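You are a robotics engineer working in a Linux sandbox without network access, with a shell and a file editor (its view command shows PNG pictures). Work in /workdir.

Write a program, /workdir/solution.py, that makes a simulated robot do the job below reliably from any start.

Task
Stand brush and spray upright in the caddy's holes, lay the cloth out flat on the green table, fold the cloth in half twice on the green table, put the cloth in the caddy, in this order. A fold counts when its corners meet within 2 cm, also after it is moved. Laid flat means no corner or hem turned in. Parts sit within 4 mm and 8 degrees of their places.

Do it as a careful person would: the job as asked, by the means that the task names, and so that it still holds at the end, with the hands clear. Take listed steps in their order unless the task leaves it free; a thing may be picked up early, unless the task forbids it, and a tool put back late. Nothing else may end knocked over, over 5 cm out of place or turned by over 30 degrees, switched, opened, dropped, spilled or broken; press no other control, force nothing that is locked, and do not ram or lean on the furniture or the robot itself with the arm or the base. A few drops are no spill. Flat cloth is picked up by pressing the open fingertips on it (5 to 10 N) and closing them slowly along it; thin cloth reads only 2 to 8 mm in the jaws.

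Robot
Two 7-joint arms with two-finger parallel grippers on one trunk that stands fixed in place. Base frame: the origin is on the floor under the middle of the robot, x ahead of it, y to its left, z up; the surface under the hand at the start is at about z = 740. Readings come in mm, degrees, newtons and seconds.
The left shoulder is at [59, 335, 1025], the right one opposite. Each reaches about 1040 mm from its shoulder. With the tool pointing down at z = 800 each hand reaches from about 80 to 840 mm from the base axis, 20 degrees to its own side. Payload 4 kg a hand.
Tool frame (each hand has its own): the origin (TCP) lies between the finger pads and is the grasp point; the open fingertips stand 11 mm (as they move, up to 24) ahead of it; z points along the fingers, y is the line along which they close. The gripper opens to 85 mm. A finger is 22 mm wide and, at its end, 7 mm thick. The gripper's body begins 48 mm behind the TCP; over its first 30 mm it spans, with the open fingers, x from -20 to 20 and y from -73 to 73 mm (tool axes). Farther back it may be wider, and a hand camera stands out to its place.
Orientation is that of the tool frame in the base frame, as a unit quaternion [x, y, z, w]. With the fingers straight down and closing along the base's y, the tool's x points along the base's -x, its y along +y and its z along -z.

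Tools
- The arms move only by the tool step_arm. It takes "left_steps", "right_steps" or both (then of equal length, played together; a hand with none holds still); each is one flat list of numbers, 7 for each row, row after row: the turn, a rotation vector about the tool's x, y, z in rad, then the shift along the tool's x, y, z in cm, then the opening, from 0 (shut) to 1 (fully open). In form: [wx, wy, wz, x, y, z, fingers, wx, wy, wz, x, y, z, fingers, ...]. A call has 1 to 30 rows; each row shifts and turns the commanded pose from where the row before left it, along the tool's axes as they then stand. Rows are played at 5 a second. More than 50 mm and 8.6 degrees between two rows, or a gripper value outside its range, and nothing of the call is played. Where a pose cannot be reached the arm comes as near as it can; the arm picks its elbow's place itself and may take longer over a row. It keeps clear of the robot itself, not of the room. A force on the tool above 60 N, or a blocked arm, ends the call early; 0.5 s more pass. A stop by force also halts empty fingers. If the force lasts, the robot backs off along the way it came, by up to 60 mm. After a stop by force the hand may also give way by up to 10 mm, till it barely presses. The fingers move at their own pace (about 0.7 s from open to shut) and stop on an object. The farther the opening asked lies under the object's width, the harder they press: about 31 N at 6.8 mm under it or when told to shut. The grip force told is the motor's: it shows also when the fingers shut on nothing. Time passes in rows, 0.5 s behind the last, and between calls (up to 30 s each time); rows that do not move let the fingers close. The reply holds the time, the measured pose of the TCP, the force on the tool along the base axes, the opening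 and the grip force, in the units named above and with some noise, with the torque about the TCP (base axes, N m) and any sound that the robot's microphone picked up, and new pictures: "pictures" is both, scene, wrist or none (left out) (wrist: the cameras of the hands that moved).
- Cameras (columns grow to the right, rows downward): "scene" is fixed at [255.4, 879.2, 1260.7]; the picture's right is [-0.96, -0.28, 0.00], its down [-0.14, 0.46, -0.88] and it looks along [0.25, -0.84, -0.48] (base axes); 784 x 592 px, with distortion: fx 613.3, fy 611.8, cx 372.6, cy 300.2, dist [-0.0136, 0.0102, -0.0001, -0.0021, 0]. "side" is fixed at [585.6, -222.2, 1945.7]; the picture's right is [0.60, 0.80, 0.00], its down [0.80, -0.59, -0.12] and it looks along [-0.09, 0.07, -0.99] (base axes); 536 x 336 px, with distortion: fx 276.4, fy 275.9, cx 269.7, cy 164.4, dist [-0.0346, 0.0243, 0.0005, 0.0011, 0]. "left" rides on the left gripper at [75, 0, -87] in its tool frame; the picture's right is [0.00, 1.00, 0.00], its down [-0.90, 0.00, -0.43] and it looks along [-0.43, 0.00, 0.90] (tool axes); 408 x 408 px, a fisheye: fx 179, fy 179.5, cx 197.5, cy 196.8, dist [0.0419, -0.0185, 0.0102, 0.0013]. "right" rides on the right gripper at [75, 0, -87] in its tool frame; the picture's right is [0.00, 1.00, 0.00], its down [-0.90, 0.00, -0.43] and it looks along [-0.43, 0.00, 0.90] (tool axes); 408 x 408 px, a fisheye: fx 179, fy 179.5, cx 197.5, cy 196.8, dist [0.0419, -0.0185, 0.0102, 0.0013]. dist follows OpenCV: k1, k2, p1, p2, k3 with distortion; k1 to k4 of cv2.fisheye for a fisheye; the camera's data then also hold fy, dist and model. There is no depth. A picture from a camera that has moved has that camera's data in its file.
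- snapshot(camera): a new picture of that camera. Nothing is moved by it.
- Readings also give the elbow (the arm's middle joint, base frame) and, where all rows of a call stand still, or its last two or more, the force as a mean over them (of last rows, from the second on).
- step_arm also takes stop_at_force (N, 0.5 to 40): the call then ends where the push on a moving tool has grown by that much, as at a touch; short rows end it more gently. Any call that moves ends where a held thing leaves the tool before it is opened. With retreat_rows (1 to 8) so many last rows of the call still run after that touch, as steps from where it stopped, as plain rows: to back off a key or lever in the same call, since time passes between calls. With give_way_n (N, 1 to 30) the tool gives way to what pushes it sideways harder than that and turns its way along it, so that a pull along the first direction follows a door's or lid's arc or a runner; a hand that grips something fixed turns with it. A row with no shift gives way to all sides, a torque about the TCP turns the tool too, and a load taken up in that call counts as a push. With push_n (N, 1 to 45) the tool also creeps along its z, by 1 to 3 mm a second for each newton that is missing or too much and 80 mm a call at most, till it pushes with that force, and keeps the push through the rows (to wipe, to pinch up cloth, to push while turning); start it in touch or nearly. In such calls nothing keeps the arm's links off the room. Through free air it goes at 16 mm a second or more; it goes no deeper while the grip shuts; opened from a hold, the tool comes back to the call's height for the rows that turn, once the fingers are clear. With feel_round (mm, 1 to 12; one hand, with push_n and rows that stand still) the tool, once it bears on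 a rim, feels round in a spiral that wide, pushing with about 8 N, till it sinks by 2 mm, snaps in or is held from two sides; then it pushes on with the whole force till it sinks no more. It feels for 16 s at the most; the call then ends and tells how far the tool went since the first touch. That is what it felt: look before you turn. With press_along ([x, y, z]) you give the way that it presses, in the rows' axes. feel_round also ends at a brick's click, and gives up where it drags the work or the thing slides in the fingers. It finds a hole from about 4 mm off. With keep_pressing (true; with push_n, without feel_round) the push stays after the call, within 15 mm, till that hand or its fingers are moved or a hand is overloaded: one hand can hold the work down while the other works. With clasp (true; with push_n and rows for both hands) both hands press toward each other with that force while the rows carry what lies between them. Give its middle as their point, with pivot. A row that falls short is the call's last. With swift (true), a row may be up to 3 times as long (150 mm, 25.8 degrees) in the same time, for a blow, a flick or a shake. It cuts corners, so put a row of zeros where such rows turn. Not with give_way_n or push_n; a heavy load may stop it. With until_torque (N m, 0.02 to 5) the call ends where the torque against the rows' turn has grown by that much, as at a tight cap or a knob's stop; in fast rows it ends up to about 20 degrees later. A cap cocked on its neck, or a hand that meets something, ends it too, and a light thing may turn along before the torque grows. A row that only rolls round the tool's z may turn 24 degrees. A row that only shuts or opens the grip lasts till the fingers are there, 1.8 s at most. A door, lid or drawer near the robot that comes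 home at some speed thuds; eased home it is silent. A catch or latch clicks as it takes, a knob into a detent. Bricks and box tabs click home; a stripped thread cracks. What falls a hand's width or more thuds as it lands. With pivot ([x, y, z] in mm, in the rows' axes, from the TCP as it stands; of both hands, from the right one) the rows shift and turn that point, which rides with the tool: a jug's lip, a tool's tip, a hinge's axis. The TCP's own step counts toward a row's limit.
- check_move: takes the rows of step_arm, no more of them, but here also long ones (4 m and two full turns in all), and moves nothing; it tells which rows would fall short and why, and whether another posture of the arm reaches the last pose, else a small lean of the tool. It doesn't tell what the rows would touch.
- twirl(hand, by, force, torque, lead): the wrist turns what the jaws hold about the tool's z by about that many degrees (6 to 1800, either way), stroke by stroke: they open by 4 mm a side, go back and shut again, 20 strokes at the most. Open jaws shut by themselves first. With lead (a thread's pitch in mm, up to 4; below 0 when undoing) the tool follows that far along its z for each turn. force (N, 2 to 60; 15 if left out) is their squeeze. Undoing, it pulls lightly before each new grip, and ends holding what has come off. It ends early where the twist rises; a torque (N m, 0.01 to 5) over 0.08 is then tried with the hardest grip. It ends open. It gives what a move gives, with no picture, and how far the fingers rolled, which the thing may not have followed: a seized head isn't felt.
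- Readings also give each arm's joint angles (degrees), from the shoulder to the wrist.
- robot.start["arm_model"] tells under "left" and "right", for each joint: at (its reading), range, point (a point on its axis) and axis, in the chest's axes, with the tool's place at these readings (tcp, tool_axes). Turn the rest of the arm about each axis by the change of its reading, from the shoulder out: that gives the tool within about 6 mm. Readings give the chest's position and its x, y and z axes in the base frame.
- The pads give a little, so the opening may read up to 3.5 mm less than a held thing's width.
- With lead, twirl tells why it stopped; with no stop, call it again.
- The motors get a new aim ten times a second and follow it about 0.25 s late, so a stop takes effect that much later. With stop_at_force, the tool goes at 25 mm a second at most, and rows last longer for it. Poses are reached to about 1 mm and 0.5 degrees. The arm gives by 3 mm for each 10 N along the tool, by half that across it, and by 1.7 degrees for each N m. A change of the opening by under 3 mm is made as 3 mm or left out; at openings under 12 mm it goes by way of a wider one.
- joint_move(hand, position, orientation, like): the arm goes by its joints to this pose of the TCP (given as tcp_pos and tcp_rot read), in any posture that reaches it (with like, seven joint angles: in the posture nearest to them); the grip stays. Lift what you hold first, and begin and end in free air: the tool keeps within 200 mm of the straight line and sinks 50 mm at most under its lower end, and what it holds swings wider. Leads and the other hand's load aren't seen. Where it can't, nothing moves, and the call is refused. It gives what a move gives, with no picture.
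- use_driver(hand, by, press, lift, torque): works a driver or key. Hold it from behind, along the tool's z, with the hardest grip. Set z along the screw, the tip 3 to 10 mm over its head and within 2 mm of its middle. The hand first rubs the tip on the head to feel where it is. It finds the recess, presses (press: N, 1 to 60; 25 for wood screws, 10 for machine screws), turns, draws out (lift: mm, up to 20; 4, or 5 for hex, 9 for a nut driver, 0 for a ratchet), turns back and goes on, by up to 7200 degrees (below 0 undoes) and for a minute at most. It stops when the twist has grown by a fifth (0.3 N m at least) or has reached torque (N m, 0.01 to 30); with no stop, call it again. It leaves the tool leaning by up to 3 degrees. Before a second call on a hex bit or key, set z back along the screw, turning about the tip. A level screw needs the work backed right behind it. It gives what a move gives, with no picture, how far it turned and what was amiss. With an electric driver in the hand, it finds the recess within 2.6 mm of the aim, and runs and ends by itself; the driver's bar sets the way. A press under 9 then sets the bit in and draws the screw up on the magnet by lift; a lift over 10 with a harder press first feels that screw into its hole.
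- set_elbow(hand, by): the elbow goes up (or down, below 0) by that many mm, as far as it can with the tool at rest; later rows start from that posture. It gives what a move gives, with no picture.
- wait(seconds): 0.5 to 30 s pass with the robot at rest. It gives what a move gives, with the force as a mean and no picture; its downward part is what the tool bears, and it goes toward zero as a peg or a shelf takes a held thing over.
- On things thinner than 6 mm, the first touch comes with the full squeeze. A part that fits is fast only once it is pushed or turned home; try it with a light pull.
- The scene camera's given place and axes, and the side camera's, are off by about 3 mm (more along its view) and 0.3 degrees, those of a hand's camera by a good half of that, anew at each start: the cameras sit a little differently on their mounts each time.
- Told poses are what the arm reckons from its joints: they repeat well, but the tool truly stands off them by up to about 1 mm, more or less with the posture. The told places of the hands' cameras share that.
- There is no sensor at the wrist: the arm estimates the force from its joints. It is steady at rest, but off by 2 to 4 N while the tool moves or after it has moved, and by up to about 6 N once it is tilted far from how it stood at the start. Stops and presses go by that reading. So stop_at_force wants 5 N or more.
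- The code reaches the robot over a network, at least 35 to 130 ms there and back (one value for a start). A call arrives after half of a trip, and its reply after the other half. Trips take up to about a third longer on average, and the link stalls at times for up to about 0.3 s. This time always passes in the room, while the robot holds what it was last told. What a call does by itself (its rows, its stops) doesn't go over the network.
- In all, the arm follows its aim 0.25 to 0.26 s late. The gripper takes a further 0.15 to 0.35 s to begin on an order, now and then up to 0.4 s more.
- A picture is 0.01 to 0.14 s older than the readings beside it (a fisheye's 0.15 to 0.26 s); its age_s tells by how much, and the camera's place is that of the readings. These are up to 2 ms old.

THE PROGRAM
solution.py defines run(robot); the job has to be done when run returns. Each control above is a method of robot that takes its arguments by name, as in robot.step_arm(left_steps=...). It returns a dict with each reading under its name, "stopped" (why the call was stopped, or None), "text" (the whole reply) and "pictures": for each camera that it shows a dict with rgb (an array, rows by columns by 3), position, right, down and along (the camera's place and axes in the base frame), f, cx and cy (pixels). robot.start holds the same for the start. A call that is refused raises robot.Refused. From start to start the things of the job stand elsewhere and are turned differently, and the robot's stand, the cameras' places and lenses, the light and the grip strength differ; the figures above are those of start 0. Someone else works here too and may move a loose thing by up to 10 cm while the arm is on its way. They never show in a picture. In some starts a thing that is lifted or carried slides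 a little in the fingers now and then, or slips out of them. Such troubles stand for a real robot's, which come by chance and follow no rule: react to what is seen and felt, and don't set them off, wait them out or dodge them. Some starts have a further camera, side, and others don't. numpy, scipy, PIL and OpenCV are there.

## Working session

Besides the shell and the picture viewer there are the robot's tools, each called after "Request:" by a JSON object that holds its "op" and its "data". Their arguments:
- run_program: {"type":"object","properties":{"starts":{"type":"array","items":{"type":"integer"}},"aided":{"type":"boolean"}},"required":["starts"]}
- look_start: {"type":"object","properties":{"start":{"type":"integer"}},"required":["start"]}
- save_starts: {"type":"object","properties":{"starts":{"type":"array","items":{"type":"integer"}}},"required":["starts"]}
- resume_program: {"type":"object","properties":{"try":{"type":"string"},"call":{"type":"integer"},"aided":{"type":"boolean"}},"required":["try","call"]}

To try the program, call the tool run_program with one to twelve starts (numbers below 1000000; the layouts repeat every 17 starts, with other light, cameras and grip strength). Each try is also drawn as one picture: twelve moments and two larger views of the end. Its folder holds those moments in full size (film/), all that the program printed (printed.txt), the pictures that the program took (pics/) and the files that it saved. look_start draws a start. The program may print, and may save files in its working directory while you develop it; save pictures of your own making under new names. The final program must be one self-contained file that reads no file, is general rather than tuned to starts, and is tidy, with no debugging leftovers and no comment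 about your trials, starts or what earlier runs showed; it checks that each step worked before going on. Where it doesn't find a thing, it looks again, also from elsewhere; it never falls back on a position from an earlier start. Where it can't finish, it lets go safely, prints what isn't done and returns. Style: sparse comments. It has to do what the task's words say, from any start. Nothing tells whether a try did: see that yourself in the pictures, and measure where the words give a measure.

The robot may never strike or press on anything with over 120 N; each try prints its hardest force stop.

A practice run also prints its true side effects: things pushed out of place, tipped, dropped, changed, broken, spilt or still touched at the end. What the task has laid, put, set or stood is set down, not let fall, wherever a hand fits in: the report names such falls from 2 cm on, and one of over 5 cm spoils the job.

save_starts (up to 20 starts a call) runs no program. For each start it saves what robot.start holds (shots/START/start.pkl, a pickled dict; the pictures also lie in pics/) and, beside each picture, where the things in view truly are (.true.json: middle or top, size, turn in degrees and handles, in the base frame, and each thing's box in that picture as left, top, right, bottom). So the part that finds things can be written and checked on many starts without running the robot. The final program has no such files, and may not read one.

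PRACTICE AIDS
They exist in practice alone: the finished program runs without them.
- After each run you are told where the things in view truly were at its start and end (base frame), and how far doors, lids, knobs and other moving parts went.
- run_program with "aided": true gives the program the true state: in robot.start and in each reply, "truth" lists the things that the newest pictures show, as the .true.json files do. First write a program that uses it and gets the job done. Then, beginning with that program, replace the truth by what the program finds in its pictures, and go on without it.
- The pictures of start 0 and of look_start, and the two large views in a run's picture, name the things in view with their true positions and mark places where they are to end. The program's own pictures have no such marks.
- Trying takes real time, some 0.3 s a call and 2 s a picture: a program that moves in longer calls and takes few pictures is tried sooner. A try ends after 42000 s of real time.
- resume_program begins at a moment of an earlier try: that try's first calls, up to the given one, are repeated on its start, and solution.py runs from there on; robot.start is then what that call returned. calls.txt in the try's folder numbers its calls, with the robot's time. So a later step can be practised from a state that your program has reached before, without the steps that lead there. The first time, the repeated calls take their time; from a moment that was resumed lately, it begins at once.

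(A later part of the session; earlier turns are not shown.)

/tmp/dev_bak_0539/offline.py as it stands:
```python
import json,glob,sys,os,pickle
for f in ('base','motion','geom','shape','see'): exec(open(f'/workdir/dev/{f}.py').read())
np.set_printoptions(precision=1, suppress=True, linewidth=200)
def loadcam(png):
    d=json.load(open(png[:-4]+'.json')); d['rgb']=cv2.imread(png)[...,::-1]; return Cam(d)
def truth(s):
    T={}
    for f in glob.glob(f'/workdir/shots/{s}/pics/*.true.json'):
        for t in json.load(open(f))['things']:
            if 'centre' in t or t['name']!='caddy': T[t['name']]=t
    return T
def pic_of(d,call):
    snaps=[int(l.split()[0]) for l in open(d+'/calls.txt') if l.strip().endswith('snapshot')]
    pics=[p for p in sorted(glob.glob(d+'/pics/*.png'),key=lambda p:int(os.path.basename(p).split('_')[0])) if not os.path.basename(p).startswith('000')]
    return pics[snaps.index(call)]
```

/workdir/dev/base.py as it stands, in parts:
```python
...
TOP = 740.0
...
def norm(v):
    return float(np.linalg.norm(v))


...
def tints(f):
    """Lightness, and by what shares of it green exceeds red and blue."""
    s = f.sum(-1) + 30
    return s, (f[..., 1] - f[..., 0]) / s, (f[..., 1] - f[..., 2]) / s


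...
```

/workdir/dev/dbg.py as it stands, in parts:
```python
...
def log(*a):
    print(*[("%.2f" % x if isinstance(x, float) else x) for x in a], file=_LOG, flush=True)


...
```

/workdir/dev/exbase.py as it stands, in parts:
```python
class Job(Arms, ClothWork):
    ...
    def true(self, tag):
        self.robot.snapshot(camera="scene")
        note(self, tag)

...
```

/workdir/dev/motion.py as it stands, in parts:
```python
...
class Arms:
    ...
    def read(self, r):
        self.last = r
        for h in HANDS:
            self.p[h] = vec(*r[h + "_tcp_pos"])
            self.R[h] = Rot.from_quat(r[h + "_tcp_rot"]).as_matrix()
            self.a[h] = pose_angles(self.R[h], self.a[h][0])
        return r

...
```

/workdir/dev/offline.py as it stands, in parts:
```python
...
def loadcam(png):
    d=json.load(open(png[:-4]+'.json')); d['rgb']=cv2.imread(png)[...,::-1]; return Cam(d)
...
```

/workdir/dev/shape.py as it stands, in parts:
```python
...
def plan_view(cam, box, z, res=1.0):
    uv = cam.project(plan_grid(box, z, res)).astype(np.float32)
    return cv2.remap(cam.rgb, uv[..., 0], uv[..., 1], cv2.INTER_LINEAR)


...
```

```bash
cd /workdir; python3 zoom.py /tmp/z.png 3 204 1 runs/043_start76/pics/138_left.png runs/043_start76/pics/141_left.png runs/043_start76/pics/149_left.png 2>&1 | tail -3; cat zoom.py; grep -h "^table" runs/037_start*/log.txt runs/036_start*/log.txt | cut -c1-150
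```

```text
import sys, cv2, numpy as np
# zoom.py out cols half scale files...  crops plan views tightly around the cloth
out, cols, H, k = sys.argv[1], int(sys.argv[2]), int(sys.argv[3]), float(sys.argv[4])
ims=[]
for f in sys.argv[5:]:
    im=cv2.imread(f); g=im[...,::-1].astype(np.float32); s=g.sum(-1)+30
    b=(np.minimum((g[...,2]-g[...,1])/s,(g[...,2]-g[...,0])/s-0.04)>0.05).astype(np.uint8)
    n,l,st,c=cv2.connectedComponentsWithStats(b)
    if n>1:
        j=1+np.argmax(st[1:,4]); x,y=st[j,0]+st[j,2]//2, st[j,1]+st[j,3]//2
    else: x,y=im.shape[1]//2,im.shape[0]//2
    im=cv2.getRectSubPix(im,(2*H,2*H),(float(x),float(y)))
    im=cv2.resize(im,None,fx=k,fy=k,interpolation=cv2.INTER_CUBIC if k>1 else cv2.INTER_AREA)
    cv2.putText(im,f.split('start')[-1][:-4],(3,12),0,0.42,(0,0,255),1); ims.append(im)
while len(ims)%cols: ims.append(np.zeros_like(ims[0]))
cv2.imwrite(out,np.vstack([np.hstack(ims[i:i+cols]) for i in range(0,len(ims),cols)]))
table (184, 884, -490, 402) caddy [ 345.  -333.2] 0.38 {1: np.float64(12.0), -1: np.float64(16.5)} true [535.0, -40.0, 740.0] [370.0, -330.0, 757.0]
table (184, 884, -486, 402) caddy [ 347.2 -333. ] 0.38 {1: np.float64(11.5), -1: np.float64(16.0)} true [535.0, -40.0, 740.0] [370.0, -330.0, 757.0]
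table (284, 972, -534, 354) caddy [ 445. -381.] 0.00 {1: np.float64(11.0), -1: np.float64(15.0)} true [635.0, -90.0, 740.0] [470.0, -380.0, 757.0]
table (188, 884, -490, 402) caddy [ 346.8 -334. ] 0.00 {1: np.float64(11.0), -1: np.float64(15.5)} true [535.0, -40.0, 740.0] [370.0, -330.0, 757.0]
table (240, 932, -534, 354) caddy [ 397.2 -381.8] 0.00 {1: np.float64(12.5), -1: np.float64(17.0)} true [585.0, -90.0, 740.0] [420.0, -380.0, 757.0]
table (180, 884, -530, 350) caddy [ 349.2 -379.2] 0.00 {1: np.float64(12.0), -1: np.float64(16.5)} true [535.0, -90.0, 740.0] [370.0, -380.0, 757.0]
table (184, 884, -438, 446) caddy [ 345.8 -282.8] -0.38 {1: np.float64(11.0), -1: np.float64(15.5)} true [535.0, 10.0, 740.0] [370.0, -280.0, 757.0]
table (240, 928, -530, 354) caddy [ 396.5 -378.5] 0.00 {1: np.float64(11.5), -1: np.float64(16.5)} true [585.0, -90.0, 740.0] [420.0, -380.0, 757.0]
table (180, 884, -486, 402) caddy [ 347.  -331.5] 0.38 {1: np.float64(12.0), -1: np.float64(16.5)} true [535.0, -40.0, 740.0] [370.0, -330.0, 757.0]
table (236, 932, -438, 458) caddy [ 397.8 -284.2] 0.00 {1: np.float64(11.0), -1: np.float64(15.5)} true [585.0, 10.0, 740.0] [420.0, -280.0, 757.0]
table (184, 880, -486, 402) caddy [ 345.  -330.8] 0.38 {1: np.float64(11.0), -1: np.float64(15.5)} true [535.0, -40.0, 740.0] [370.0, -330.0, 757.0]
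table (236, 932, -486, 402) caddy [ 397.7 -328.5] -0.38 {1: np.float64(11.5), -1: np.float64(16.0)} true [585.0, -40.0, 740.0] [420.0, -330.0, 757.0]
```

View /workdir/runs/043_start76/pics/149_left.png

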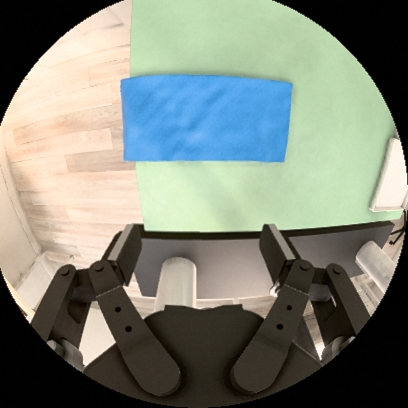

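```bash
cd /workdir; cat > dev/t7.py <<'EOF'
exec(open('/workdir/dev/offline.py').read())
def left_edge(cam, x, y):
    box, res = (x - 120, x + 120, y - 20, y + 20), 0.5
    _, r, b = tints(plan_view(cam, box, TOP, res))
    fall = -ndimage.gaussian_filter1d(np.median(r + b, 0), 3, order=1, mode="nearest")
    return box[2] + res * np.argmax(fall)
def left_edge2(cam, x, y):
    box, res = (x - 120, x + 120, y - 20, y + 20), 0.5
    f = np.median(plan_view(cam, box, TOP, res), 0)
    fall = np.linalg.norm(ndimage.gaussian_filter1d(f, 3, axis=0, order=1, mode="nearest"), axis=1)
    return box[2] + res * np.argmax(fall)
for d in sorted(glob.glob('/workdir/runs/03[0167]_start*')):
    L=open(d+'/log.txt').read()
    m=re.search(r'table \((.*?)\).*true \[(.*?)\]',L)
    if not m: continue
    e=[int(x) for x in m.group(1).split(',')]; tl=float(m.group(2).split(',')[1])+440
    pics=sorted(glob.glob(d+'/pics/*_left.png'),key=lambda p:int(os.path.basename(p).split('_')[0]))
    out=[]
    for p in pics[1:]:
        j=json.load(open(p[:-4]+'.json'))
        if j['position'][2]>1100 and j['along'][2]<-0.85 and len(out)<5:
            c=loadcam(p); out.append('%+.1f/%+.1f@%d'%(left_edge(c,430,e[3])-tl,left_edge2(c,430,e[3])-tl,tl-j['position'][1]))
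    print(d[-11:],e[3]-tl,*out)
c=loadcam('/workdir/runs/043_start76/pics/149_left.png'); print(left_edge(c,630,400),left_edge2(c,630,400),left_edge2(c,290,400))
EOF
python3 dev/t7.py
```

```text
030_start53 -2.0 +4.0/+4.5@200 +3.5/+5.0@279 +2.0/+3.5@400 +2.0/+4.0@399 +2.0/+3.5@395
030_start54 2.0 +7.5/+7.5@200 +3.5/+5.0@280 +2.0/+4.0@399 +2.0/+4.0@399 +1.5/+2.5@447
030_start55 -2.0 +0.5/-1.5@200 +0.5/-1.5@200 -0.5/+0.5@280 +2.5/+1.0@143 -3.0/-1.5@400
030_start56 2.0 +6.0/+7.0@100 +4.5/+3.0@180 +3.5/+2.0@165 +2.5/+2.5@301 +2.5/+3.0@300
030_start57 -2.0 +0.0/-1.5@200 -0.5/+0.5@280 +3.5/+2.0@157 -3.0/-1.5@400 -7.0/-5.5@496
030_start58 6.0 +10.5/+9.5@199 +10.5/+11.0@280 +11.0/+9.5@113 +12.5/+13.5@400 +11.5/+11.5@397
030_start59 -2.0 +4.5/-3.0@199 +7.5/+8.0@279 +7.5/+9.0@82 +6.5/+8.0@398 +6.0/+7.0@477
030_start60 2.0 +5.0/+3.0@200 +2.5/+4.0@280 +1.0/+2.5@401 +1.0/+2.0@396 +1.5/+3.0@384
030_start61 2.0 +7.0/+5.5@199 +7.5/+5.5@199 +7.0/+5.5@140 +6.5/+5.5@249 +3.5/+5.0@279
030_start62 0.0 +4.5/+2.5@150 +7.0/+4.5@230 +7.0/+8.0@350 +7.5/+8.0@350 +5.5/+7.0@353
030_start63 -2.0 +4.5/+2.5@199 +4.5/+2.5@199 +4.5/+2.5@199 +3.5/+4.5@279 +4.5/+4.0@197
030_start64 0.0 +3.0/+5.0@151 +4.0/+5.0@231 +2.5/+4.5@351 +2.0/+4.0@350 +2.0/+4.0@349
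031_start65 0.0 +3.0/+1.5@150 +4.0/+9.0@230 +5.5/+4.5@181 +2.5/+4.0@348 +3.0/+3.5@352
031_start66 4.0 +7.5/+13.5@249 +8.5/+9.5@284 +8.5/+7.0@177 +8.0/+9.0@404 +8.0/+9.0@511
031_start67 0.0 +4.0/+2.5@150 +5.0/+6.5@230 +4.0/+5.0@350 +3.5/+3.5@345 +3.0/+4.0@343
031_start68 2.0 +5.5/+3.5@199 +5.0/+6.5@279 +4.5/+5.5@399 +4.0/+5.0@436 +4.0/+5.0@429
031_start69 -4.0 +2.0/+3.5@250 +0.5/+1.0@285 -2.5/-1.5@406 -1.0/+1.0@394 -1.0/+0.5@393
031_start70 6.0 +8.0/+6.0@200 +8.0/+6.0@200 +8.5/+6.0@200 +3.0/+4.5@280 +2.0/+2.5@400
031_start71 -2.0 +4.0/+3.5@199 +6.5/+7.5@280 +7.0/+8.5@400 +6.5/+7.5@385 +6.5/+7.0@389
031_start72 2.0 +5.5/+4.5@200 +4.5/+4.5@200 +4.0/+5.5@280 +5.5/+5.0@141 +5.0/+5.0@400
031_start73 -2.0 +2.5/+3.5@99 +3.0/+1.0@179 +3.0/+4.0@167 +1.0/+1.5@300 +1.5/+1.5@281
031_start74 -2.0 +1.5/+0.0@200 +3.0/+4.0@280 +5.0/+3.5@154 +1.5/+2.0@399 +1.5/+2.0@395
031_start75 2.0 +6.5/+6.0@199 +6.5/+6.0@199 +6.5/+7.5@280 +8.0/+7.5@116 +5.5/+7.0@400
031_start76 2.0 +5.0/+6.5@200 +3.0/+4.5@280 +3.5/+5.0@85 +2.5/+3.5@400 +3.0/+3.0@388
037_start77 2.0 +7.5/+5.5@199 +6.0/+5.5@280 +5.5/+6.5@399 +3.5/+5.0@391 +4.5/+5.0@396
037_start78 2.0 +5.5/+4.0@200 +6.0/+7.5@279 +5.0/+7.0@398 +4.5/+6.5@393 +5.5/+6.5@389
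037_start79 4.0 +4.5/+5.5@150 +6.5/+9.5@229 +7.0/+7.5@104 +5.5/+6.5@350 +5.5/+6.0@344
037_start80 2.0 +7.0/+4.5@199 +4.5/+6.0@279 +5.0/+4.0@197 +4.0/+5.5@399 +4.0/+5.5@400
037_start81 4.0 +6.5/+8.0@150 +3.0/+1.5@229 +2.5/+0.0@350 +2.0/+0.0@350 +1.5/-0.5@380
037_start82 0.0 +4.5/+3.0@149 +8.0/+10.5@230 +8.5/+7.5@178 +7.5/+9.0@349 +6.5/+7.5@418
037_start83 -4.0 +2.5/+4.5@249 +1.0/+2.5@284 +1.5/+3.0@182 +0.0/+1.0@406 -0.5/-0.5@413
037_start84 4.0 +7.0/+5.5@150 +6.0/+9.0@229 +5.5/+6.5@349 +5.5/+6.5@350 +5.5/+6.5@338
037_start85 2.0 +8.5/+7.5@199 +8.0/+9.5@280 +9.0/+10.5@398 +9.0/+11.5@399 +9.0/+10.0@396
037_start86 8.0 +9.0/+16.0@250 +10.0/+11.0@283 +11.5/+12.5@403 +11.0/+12.0@396 +7.5/+8.5@393
037_start87 2.0 +7.5/+5.0@199 +7.0/+5.5@199 +7.5/+5.0@139 +6.0/+5.5@249 +5.0/+7.0@279
037_start88 2.0 +7.0/+5.5@199 +6.5/+7.5@280 +6.5/+7.5@401 +5.5/+6.5@425 +6.0/+6.5@421
403.0 404.0 404.5
```

```bash
cd /workdir; python3 - <<'EOF'
import json,glob
for s in (0,1,5):
    for f in glob.glob(f'shots/{s}/pics/*scene*.true.json'):
        for t in json.load(open(f))['things']:
            if 'table' in t['name'] or t['name']=='cloth': print(s,t)
EOF
```

```text
0 {'name': 'cloth', 'centre': [433.0, 192.0, 757.0], 'corners': [[383.0, 301.0, 750.0], [383.0, 120.0, 763.0], [493.0, 80.0, 741.0], [436.0, 285.0, 768.0]], 'top_z': 796.0, 'own_corners': [[493.0, 80.0, 741.0], [447.0, 157.0, 741.0], [358.0, 249.0, 741.0], [337.0, 211.0, 741.0]], 'lies_open': 0.23, 'box': [346, 333, 454, 431]}
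0 {'name': 'green table', 'top': [535.0, -40.0, 740.0], 'size': [880.0, 690.0], 'yaw': -90.0}
1 {'name': 'cloth', 'centre': [494.0, 245.0, 760.0], 'corners': [[405.0, 323.0, 741.0], [500.0, 153.0, 755.0], [580.0, 186.0, 743.0], [456.0, 354.0, 748.0]], 'top_z': 793.0, 'own_corners': [[580.0, 186.0, 743.0], [504.0, 200.0, 741.0], [405.0, 323.0, 741.0], [544.0, 232.0, 783.0]], 'lies_open': 0.16, 'box': [324, 325, 396, 415]}
1 {'name': 'green table', 'top': [585.0, 10.0, 740.0], 'size': [880.0, 690.0], 'yaw': -90.0}
5 {'name': 'cloth', 'centre': [345.0, 129.0, 759.0], 'corners': [[232.0, 123.0, 741.0], [413.0, 55.0, 748.0], [454.0, 98.0, 741.0], [289.0, 216.0, 748.0]], 'top_z': 807.0, 'own_corners': [[454.0, 98.0, 741.0], [362.0, 95.0, 741.0], [263.0, 104.0, 741.0], [406.0, 128.0, 770.0]], 'lies_open': 0.21, 'box': [131, 291, 248, 333]}
5 {'name': 'green table', 'top': [535.0, -140.0, 740.0], 'size': [880.0, 690.0], 'yaw': -90.0}
```

```bash
cd /workdir; grep -h "in hole" runs/03[0167]_start*/log.txt | awk '{print $3,$4}' | sort | awk '{a[$1]=a[$1]" "$2} END{for(k in a) print k, a[k]}'; grep -n "in hole\|TROUBLE\|hover" runs/037_start79/log.txt | cut -c1-200; grep -h -i "hardest\|force stop" runs/037_start*/printed.txt | head; grep -n -i "stopped\|stop by\|above 60\|blocked" runs/037_start77/log.txt runs/037_start82/log.txt | cut -c1-330
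```

```text
spray  0.60 0.62 0.63 0.64 0.65 0.65 0.65 0.65 0.65 0.65 0.66 0.66 0.66 0.67 0.67 0.67 0.69 0.69 0.70 0.70 0.71 0.71 0.71 0.72 0.72 0.72 0.72 0.73 0.73 0.73 0.74 0.75 0.75 0.76 0.76 0.77 0.77 0.78 0.79
brush  0.18 0.21 0.25 0.26 0.33 0.34 0.34 0.35 0.36 0.38 0.39 0.41 0.41 0.41 0.41 0.43 0.44 0.44 0.45 0.45 0.47 0.47 0.47 0.47 0.48 0.49 0.49 0.50 0.50 0.50 0.50 0.50 0.51 0.51 0.51 0.52 0.52 0.53 0.53 0.53 0.54 0.57 0.57
7:   hover brush [ 721.5 -479.3] -> [ 722.5 -473.6] true ([723.0, -473.0, 797.0], 0)
20:   in hole? brush 0.49 ([578.0, -340.0, 801.0], 0)
23:   hover spray [ 575.6 -165.4] -> [ 575.  -160.5] true ([576.0, -160.0, 796.0], 0)
36:   in hole? spray 0.63 ([579.0, -420.0, 800.0], 0)
464:   in hole? brush 0.18 ([578.0, -340.0, 801.0], 0)
466:   in hole? brush 0.25 ([578.0, -340.0, 801.0], 0)
468:   in hole? brush 0.21 ([578.0, -340.0, 801.0], 0)
470:   in hole? brush 0.26 ([578.0, -340.0, 801.0], 0)
476:TROUBLE the brush is not to be seen
runs/037_start77/log.txt:18:  #18 t=30.7 {'stop_at_force': 6} | r [477.6, -292.3, 824.0] F[-0.6, 1.1, 0.6] w27.3 g23.1 j[21, 34, 23, 110, -19, 41, -76] stopped in row 2 (right hand): the force on the tool changed by as much as was asked; the commanded pose now lies on the row's line, as far along as the tool got
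runs/037_start77/log.txt:34:  #31 t=54.3 {'stop_at_force': 6} | r [477.5, -366.8, 810.6] F[-0.3, 1.0, 1.3] w34.0 g19.9 j[-15, 35, -14, 110, 14, 37, 82] stopped in row 2 (right hand): the force on the tool changed by as much as was asked; the commanded pose now lies on the row's line, as far along as the tool got
runs/037_start77/log.txt:103:  #89 t=180.7 {'stop_at_force': 5} | l [244.2, 123.6, 1079.4] F[0.7, -2.9, 0.5] w2.4 g23.4 j[61, -5, 12, 105, 1, 80, -94] | r [244.7, -123.9, 1078.7] F[-0.7, 3.1, -0.3] w2.4 g23.9 j[66, -5, 16, 105, 1, 80, -93] stopped in row 4 (left hand): the force on the tool changed by as much as was asked; the c
runs/037_start77/log.txt:193:  #158 t=315.4  | l [397.2, -50.1, 978.4] F[0.8, -1.5, 0.7] w82.1 g0.1 j[58, 26, 16, 87, -10, 62, -43] | r [348.9, -186.5, 964.1] F[0.9, -3.7, -0.9] w82.1 g0.0 j[55, 5, 25, 119, 5, 53, -65] stops so far: 1 stopped in row 10 (left hand): the arm was blocked; the commanded pose is now the measured one
runs/037_start77/log.txt:200:  #163 t=320.0  | l [391.2, -49.7, 990.3] F[-1.1, -1.5, 3.4] w82.1 g0.2 j[56, 25, 13, 85, -8, 66, -44] | r [351.0, -192.5, 973.1] F[-0.8, -0.2, -0.2] w79.1 g0.0 j[53, 4, 23, 117, 6, 55, -66] stops so far: 2 stopped in row 7 (left hand): the arm was blocked; the commanded pose is now the measured one
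runs/037_start77/log.txt:264:  #217 t=433.0 {'stop_at_force': 5} | l [244.4, 128.0, 1079.4] F[-0.8, -1.8, 0.6] w2.4 g23.4 j[42, -5, -4, 105, 0, 80, -84] | r [244.5, -128.7, 1078.8] F[-1.0, 2.8, 0.1] w1.9 g24.3 j[78, -6, 28, 106, 3, 80, -98] stops so far: 2 stopped in row 5 (right hand): the force on the tool changed by as much a
runs/037_start82/log.txt:17:  #17 t=27.9 {'stop_at_force': 6} | r [478.6, -339.3, 823.5] F[0.6, -1.7, -0.6] w27.6 g40.5 j[-17, 35, -23, 109, 20, 40, -107] stopped in row 2 (right hand): the force on the tool changed by as much as was asked; the commanded pose now lies on the row's line, as far along as the tool got
runs/037_start82/log.txt:33:  #30 t=51.8 {'stop_at_force': 6} | r [478.4, -422.3, 810.7] F[-1.8, -1.1, 0.2] w34.0 g40.5 j[-50, 53, -62, 107, 56, 58, 52] stopped in row 2 (right hand): the force on the tool changed by as much as was asked; the commanded pose now lies on the row's line, as far along as the tool got
runs/037_start82/log.txt:71:  #63 t=125.5 {'stop_at_force': 5} | l [238.9, 125.6, 1078.7] F[-0.3, 1.0, 0.2] w0.0 g31.5 j[55, -6, 5, 106, 1, 80, -80] | r [240.3, -126.4, 1078.4] F[-2.2, -0.1, -0.4] w1.6 g41.3 j[53, -5, 5, 106, 0, 80, -97] stopped in row 4 (right hand): the force on the tool changed by as much as was asked; the co
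runs/037_start82/log.txt:176:  #153 t=312.5 {'stop_at_force': 5} | l [716.0, 183.6, 1052.6] F[1.6, -1.7, 0.0] w1.6 g42.1 j[20, 49, 28, 32, -23, 93, -95] | r [715.6, -163.2, 1052.8] F[-3.8, -1.1, -1.1] w2.4 g42.0 j[22, 51, 34, 30, -27, 95, -96] stopped in row 4 (left hand): the force on the tool changed by as much as was asked; t
runs/037_start82/log.txt:190:  #164 t=336.7 {'stop_at_force': 5} | l [241.1, 122.1, 1078.7] F[1.2, -1.9, -0.9] w1.6 g42.3 j[69, -5, 18, 105, 1, 80, -100] | r [241.0, -121.5, 1079.5] F[0.2, 0.6, -0.4] w2.0 g41.6 j[60, -5, 11, 105, 1, 80, -92] stopped in row 3 (right hand): the force on the tool changed by as much as was asked; th
runs/037_start82/log.txt:267:  #225 t=485.1  | l [382.9, -33.9, 982.5] F[1.4, -0.8, 0.3] w82.4 g0.8 j[67, 26, 29, 88, -15, 66, -38] | r [350.2, -187.1, 963.4] F[-0.9, -1.0, 0.9] w82.8 g0.1 j[68, 6, 40, 119, 4, 53, -63] stops so far: 1 stopped in row 10 (left hand): the arm was blocked; the commanded pose is now the measured one
runs/037_start82/log.txt:298:  #251 t=536.0 {'stop_at_force': 5} | l [240.4, 132.3, 1078.9] F[2.2, -2.3, 0.1] w1.6 g41.4 j[73, -7, 23, 106, 3, 80, -83] | r [241.4, -132.4, 1079.4] F[-1.9, -0.3, 0.3] w2.0 g39.4 j[72, -7, 22, 106, 2, 80, -94] stops so far: 1 stopped in row 4 (left hand): the force on the tool changed by as much as
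```

```bash
cd /workdir; sed -n 188,203p runs/037_start77/log.txt | cut -c1-300; echo; sed -n 262,270p runs/037_start82/log.txt | cut -c1-300; cat runs/037_start77/printed.txt | tail -12; diff <(sed -n '/^class Smoothing/,/^class Folding/p' dev/old/r037/cloth.py) <(sed -n '/^class Smoothing/,/^class Folding/p' dev/cloth.py); ls runs/037_start79/pics | tail -30 | grep png
```

```text
  #154 t=305.1 {'push_n': 9} | l [416.5, -2.4, 767.3] F[0.1, -0.1, 10.2] w11.9 g1.9 j[46, 49, 12, 88, -20, 54, -22] | r [291.7, 3.7, 767.8] F[-1.6, 1.3, 8.7] w11.6 g1.3 j[74, 37, 15, 121, 6, 17, -68]
  #155 t=305.9  | l [416.3, -1.6, 767.6] F[0.8, -1.1, 3.2] w11.9 g1.6 j[46, 50, 12, 88, -20, 55, -23] | r [291.4, 1.4, 768.0] F[-0.3, 2.0, 1.8] w11.1 g1.3 j[74, 37, 15, 121, 6, 17, -68]
  #156 t=307.7  | l [415.8, -1.4, 767.7] F[-1.1, 0.6, 6.0] w9.2 g21.2 j[45, 49, 12, 88, -20, 55, -22] | r [290.9, 1.1, 768.0] F[-0.6, 0.8, 2.4] w4.9 g23.3 j[74, 37, 15, 121, 6, 17, -69]
   pinched 9.2:21 4.9:23
  #157 t=312.9 {'push_n': 5} | l [413.5, -0.9, 756.2] F[1.0, 0.3, 5.2] w82.4 g1.0 j[46, 51, 12, 88, -20, 54, -22] | r [292.7, 1.1, 756.5] F[-0.8, -0.1, 2.9] w82.4 g0.7 j[73, 39, 14, 121, 5, 16, -68]
  #158 t=315.4  | l [397.2, -50.1, 978.4] F[0.8, -1.5, 0.7] w82.1 g0.1 j[58, 26, 16, 87, -10, 62, -43] | r [348.9, -186.5, 964.1] F[0.9, -3.7, -0.9] w82.1 g0.0 j[55, 5, 25, 119, 5, 53, -65] stops so far: 1 stopped in row 10 (left hand): the arm was blocked; the commanded pose is now the measured one
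   stage? area 0.488 stray 6.2 skew 2.5 whole True [153.9 159.1 309.  313.8] gaps [  5.  25. 293. 296. 313. 316.] open 0.50
== 17 quarter call=160 t=315.4 real=2165 true [[276, -160, 742], [286, -140, 754], [279, 156, 742], [283, 153, 741]] top 754.0 open 0.5
     area 0.538 whole True [[ 439.5 -172.7] a92 r[309, 153] b1.4 w0.96] [[448.3 136.1] a93 r[153, 309] b2.0 w0.91] [[294.5 142.8] a88 r[309, 153] b3.5 w0.85]
   grips {'left': (array([428. , -12.9]), array([178.4, -12. ,   0. ])), 'right': (array([300.6,  -9.3]), array([178.4,  12. ,   0. ]))}
  #161 t=317.9  | l [430.9, -12.8, 865.2] F[0.5, -0.4, 0.6] w78.8 g0.1 j[44, 42, 11, 80, -15, 68, -27] | r [295.5, -5.8, 864.2] F[-0.6, -0.5, 0.9] w79.1 g0.0 j[72, 24, 14, 117, 8, 34, -68] stops so far: 1
   moved!
  #163 t=320.0  | l [391.2, -49.7, 990.3] F[-1.1, -1.5, 3.4] w82.1 g0.2 j[56, 25, 13, 85, -8, 66, -44] | r [351.0, -192.5, 973.1] F[-0.8, -0.2, -0.2] w79.1 g0.0 j[53, 4, 23, 117, 6, 55, -66] stops so far: 2 stopped in row 7 (left hand): the arm was blocked; the commanded pose is now the measured one
   stage? area 0.497 stray 9.1 skew 0.8 whole True [151.6 156.  311.5 317. ] gaps [  5.  25. 293. 296. 313. 316.] open 0.50
== 18 quarter call=165 t=320.0 real=2178 true [[276, -160, 742], [286, -140, 754], [279, 156, 742], [283, 153, 741]] top 754.0 open 0.5
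     area 0.548 whole True [[ 429.2 -170.7] a93 r[309, 157] b1.4 w0.94] [[440.3 140.5] a94 r[157, 309] b1.8 w0.90] [[284.5 148.2] a86 r[309, 157] b3.6 w0.80]

  #222 t=476.8  | l [418.0, 3.9, 767.2] F[1.5, 0.8, 3.4] w4.4 g7.1 j[51, 50, 22, 88, -28, 57, -15] | r [288.4, 5.0, 767.9] F[1.1, -1.6, 1.4] w8.8 g33.7 j[79, 38, 22, 121, -8, 17, -57]
   weak 4.4:7
  #223 t=478.3  | l [417.5, 3.8, 767.1] F[1.4, 0.6, 3.7] w3.6 g26.2 j[51, 50, 22, 88, -28, 57, -15]
   pinched 3.6:26 8.8:33
  #224 t=482.7 {'push_n': 5} | l [414.9, 4.3, 755.5] F[1.7, 0.0, 4.6] w82.4 g0.3 j[50, 52, 22, 89, -29, 56, -15] | r [290.9, 5.1, 755.8] F[-1.1, -0.4, 2.2] w83.2 g1.3 j[78, 40, 20, 121, -8, 16, -56]
  #225 t=485.1  | l [382.9, -33.9, 982.5] F[1.4, -0.8, 0.3] w82.4 g0.8 j[67, 26, 29, 88, -15, 66, -38] | r [350.2, -187.1, 963.4] F[-0.9, -1.0, 0.9] w82.8 g0.1 j[68, 6, 40, 119, 4, 53, -63] stops so far: 1 stopped in row 10 (left hand): the arm was blocked; the commanded pose is now the measured one
   stage? area 0.470 stray 9.0 skew 2.3 whole True [151.5 152.9 296.9 310.3] gaps [  7.  17. 296. 303. 307. 314.] open 0.49
== 25 first call=227 t=485.1 real=4043 true [[284, -148, 744], [283, -141, 744], [290, 166, 741], [277, 155, 742]] top 764.0 open 0.49
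     area 0.518 whole True [[ 287.2 -157.4] a92 r[153, 137] b3.8 w0.79] [[ 440.  -151.4] a95 r[305, 153] b1.1 w0.87] [[438.  145.5] a88 r[33, 305] b1.0 w0.46]
18,19d17
<         if most < 20 and not turned_in and K % 2:
<             lines += [(end - out * 8, out, start + out * 40, 7 + skew) for end, out, start, skew in s.short_diagonals()]
445_right.png
446_left.png
447_scene.png
449_right.png
450_left.png
451_scene.png
453_right.png
454_left.png
455_scene.png
457_right.png
458_left.png
459_scene.png
461_right.png
462_left.png
463_scene.png
```

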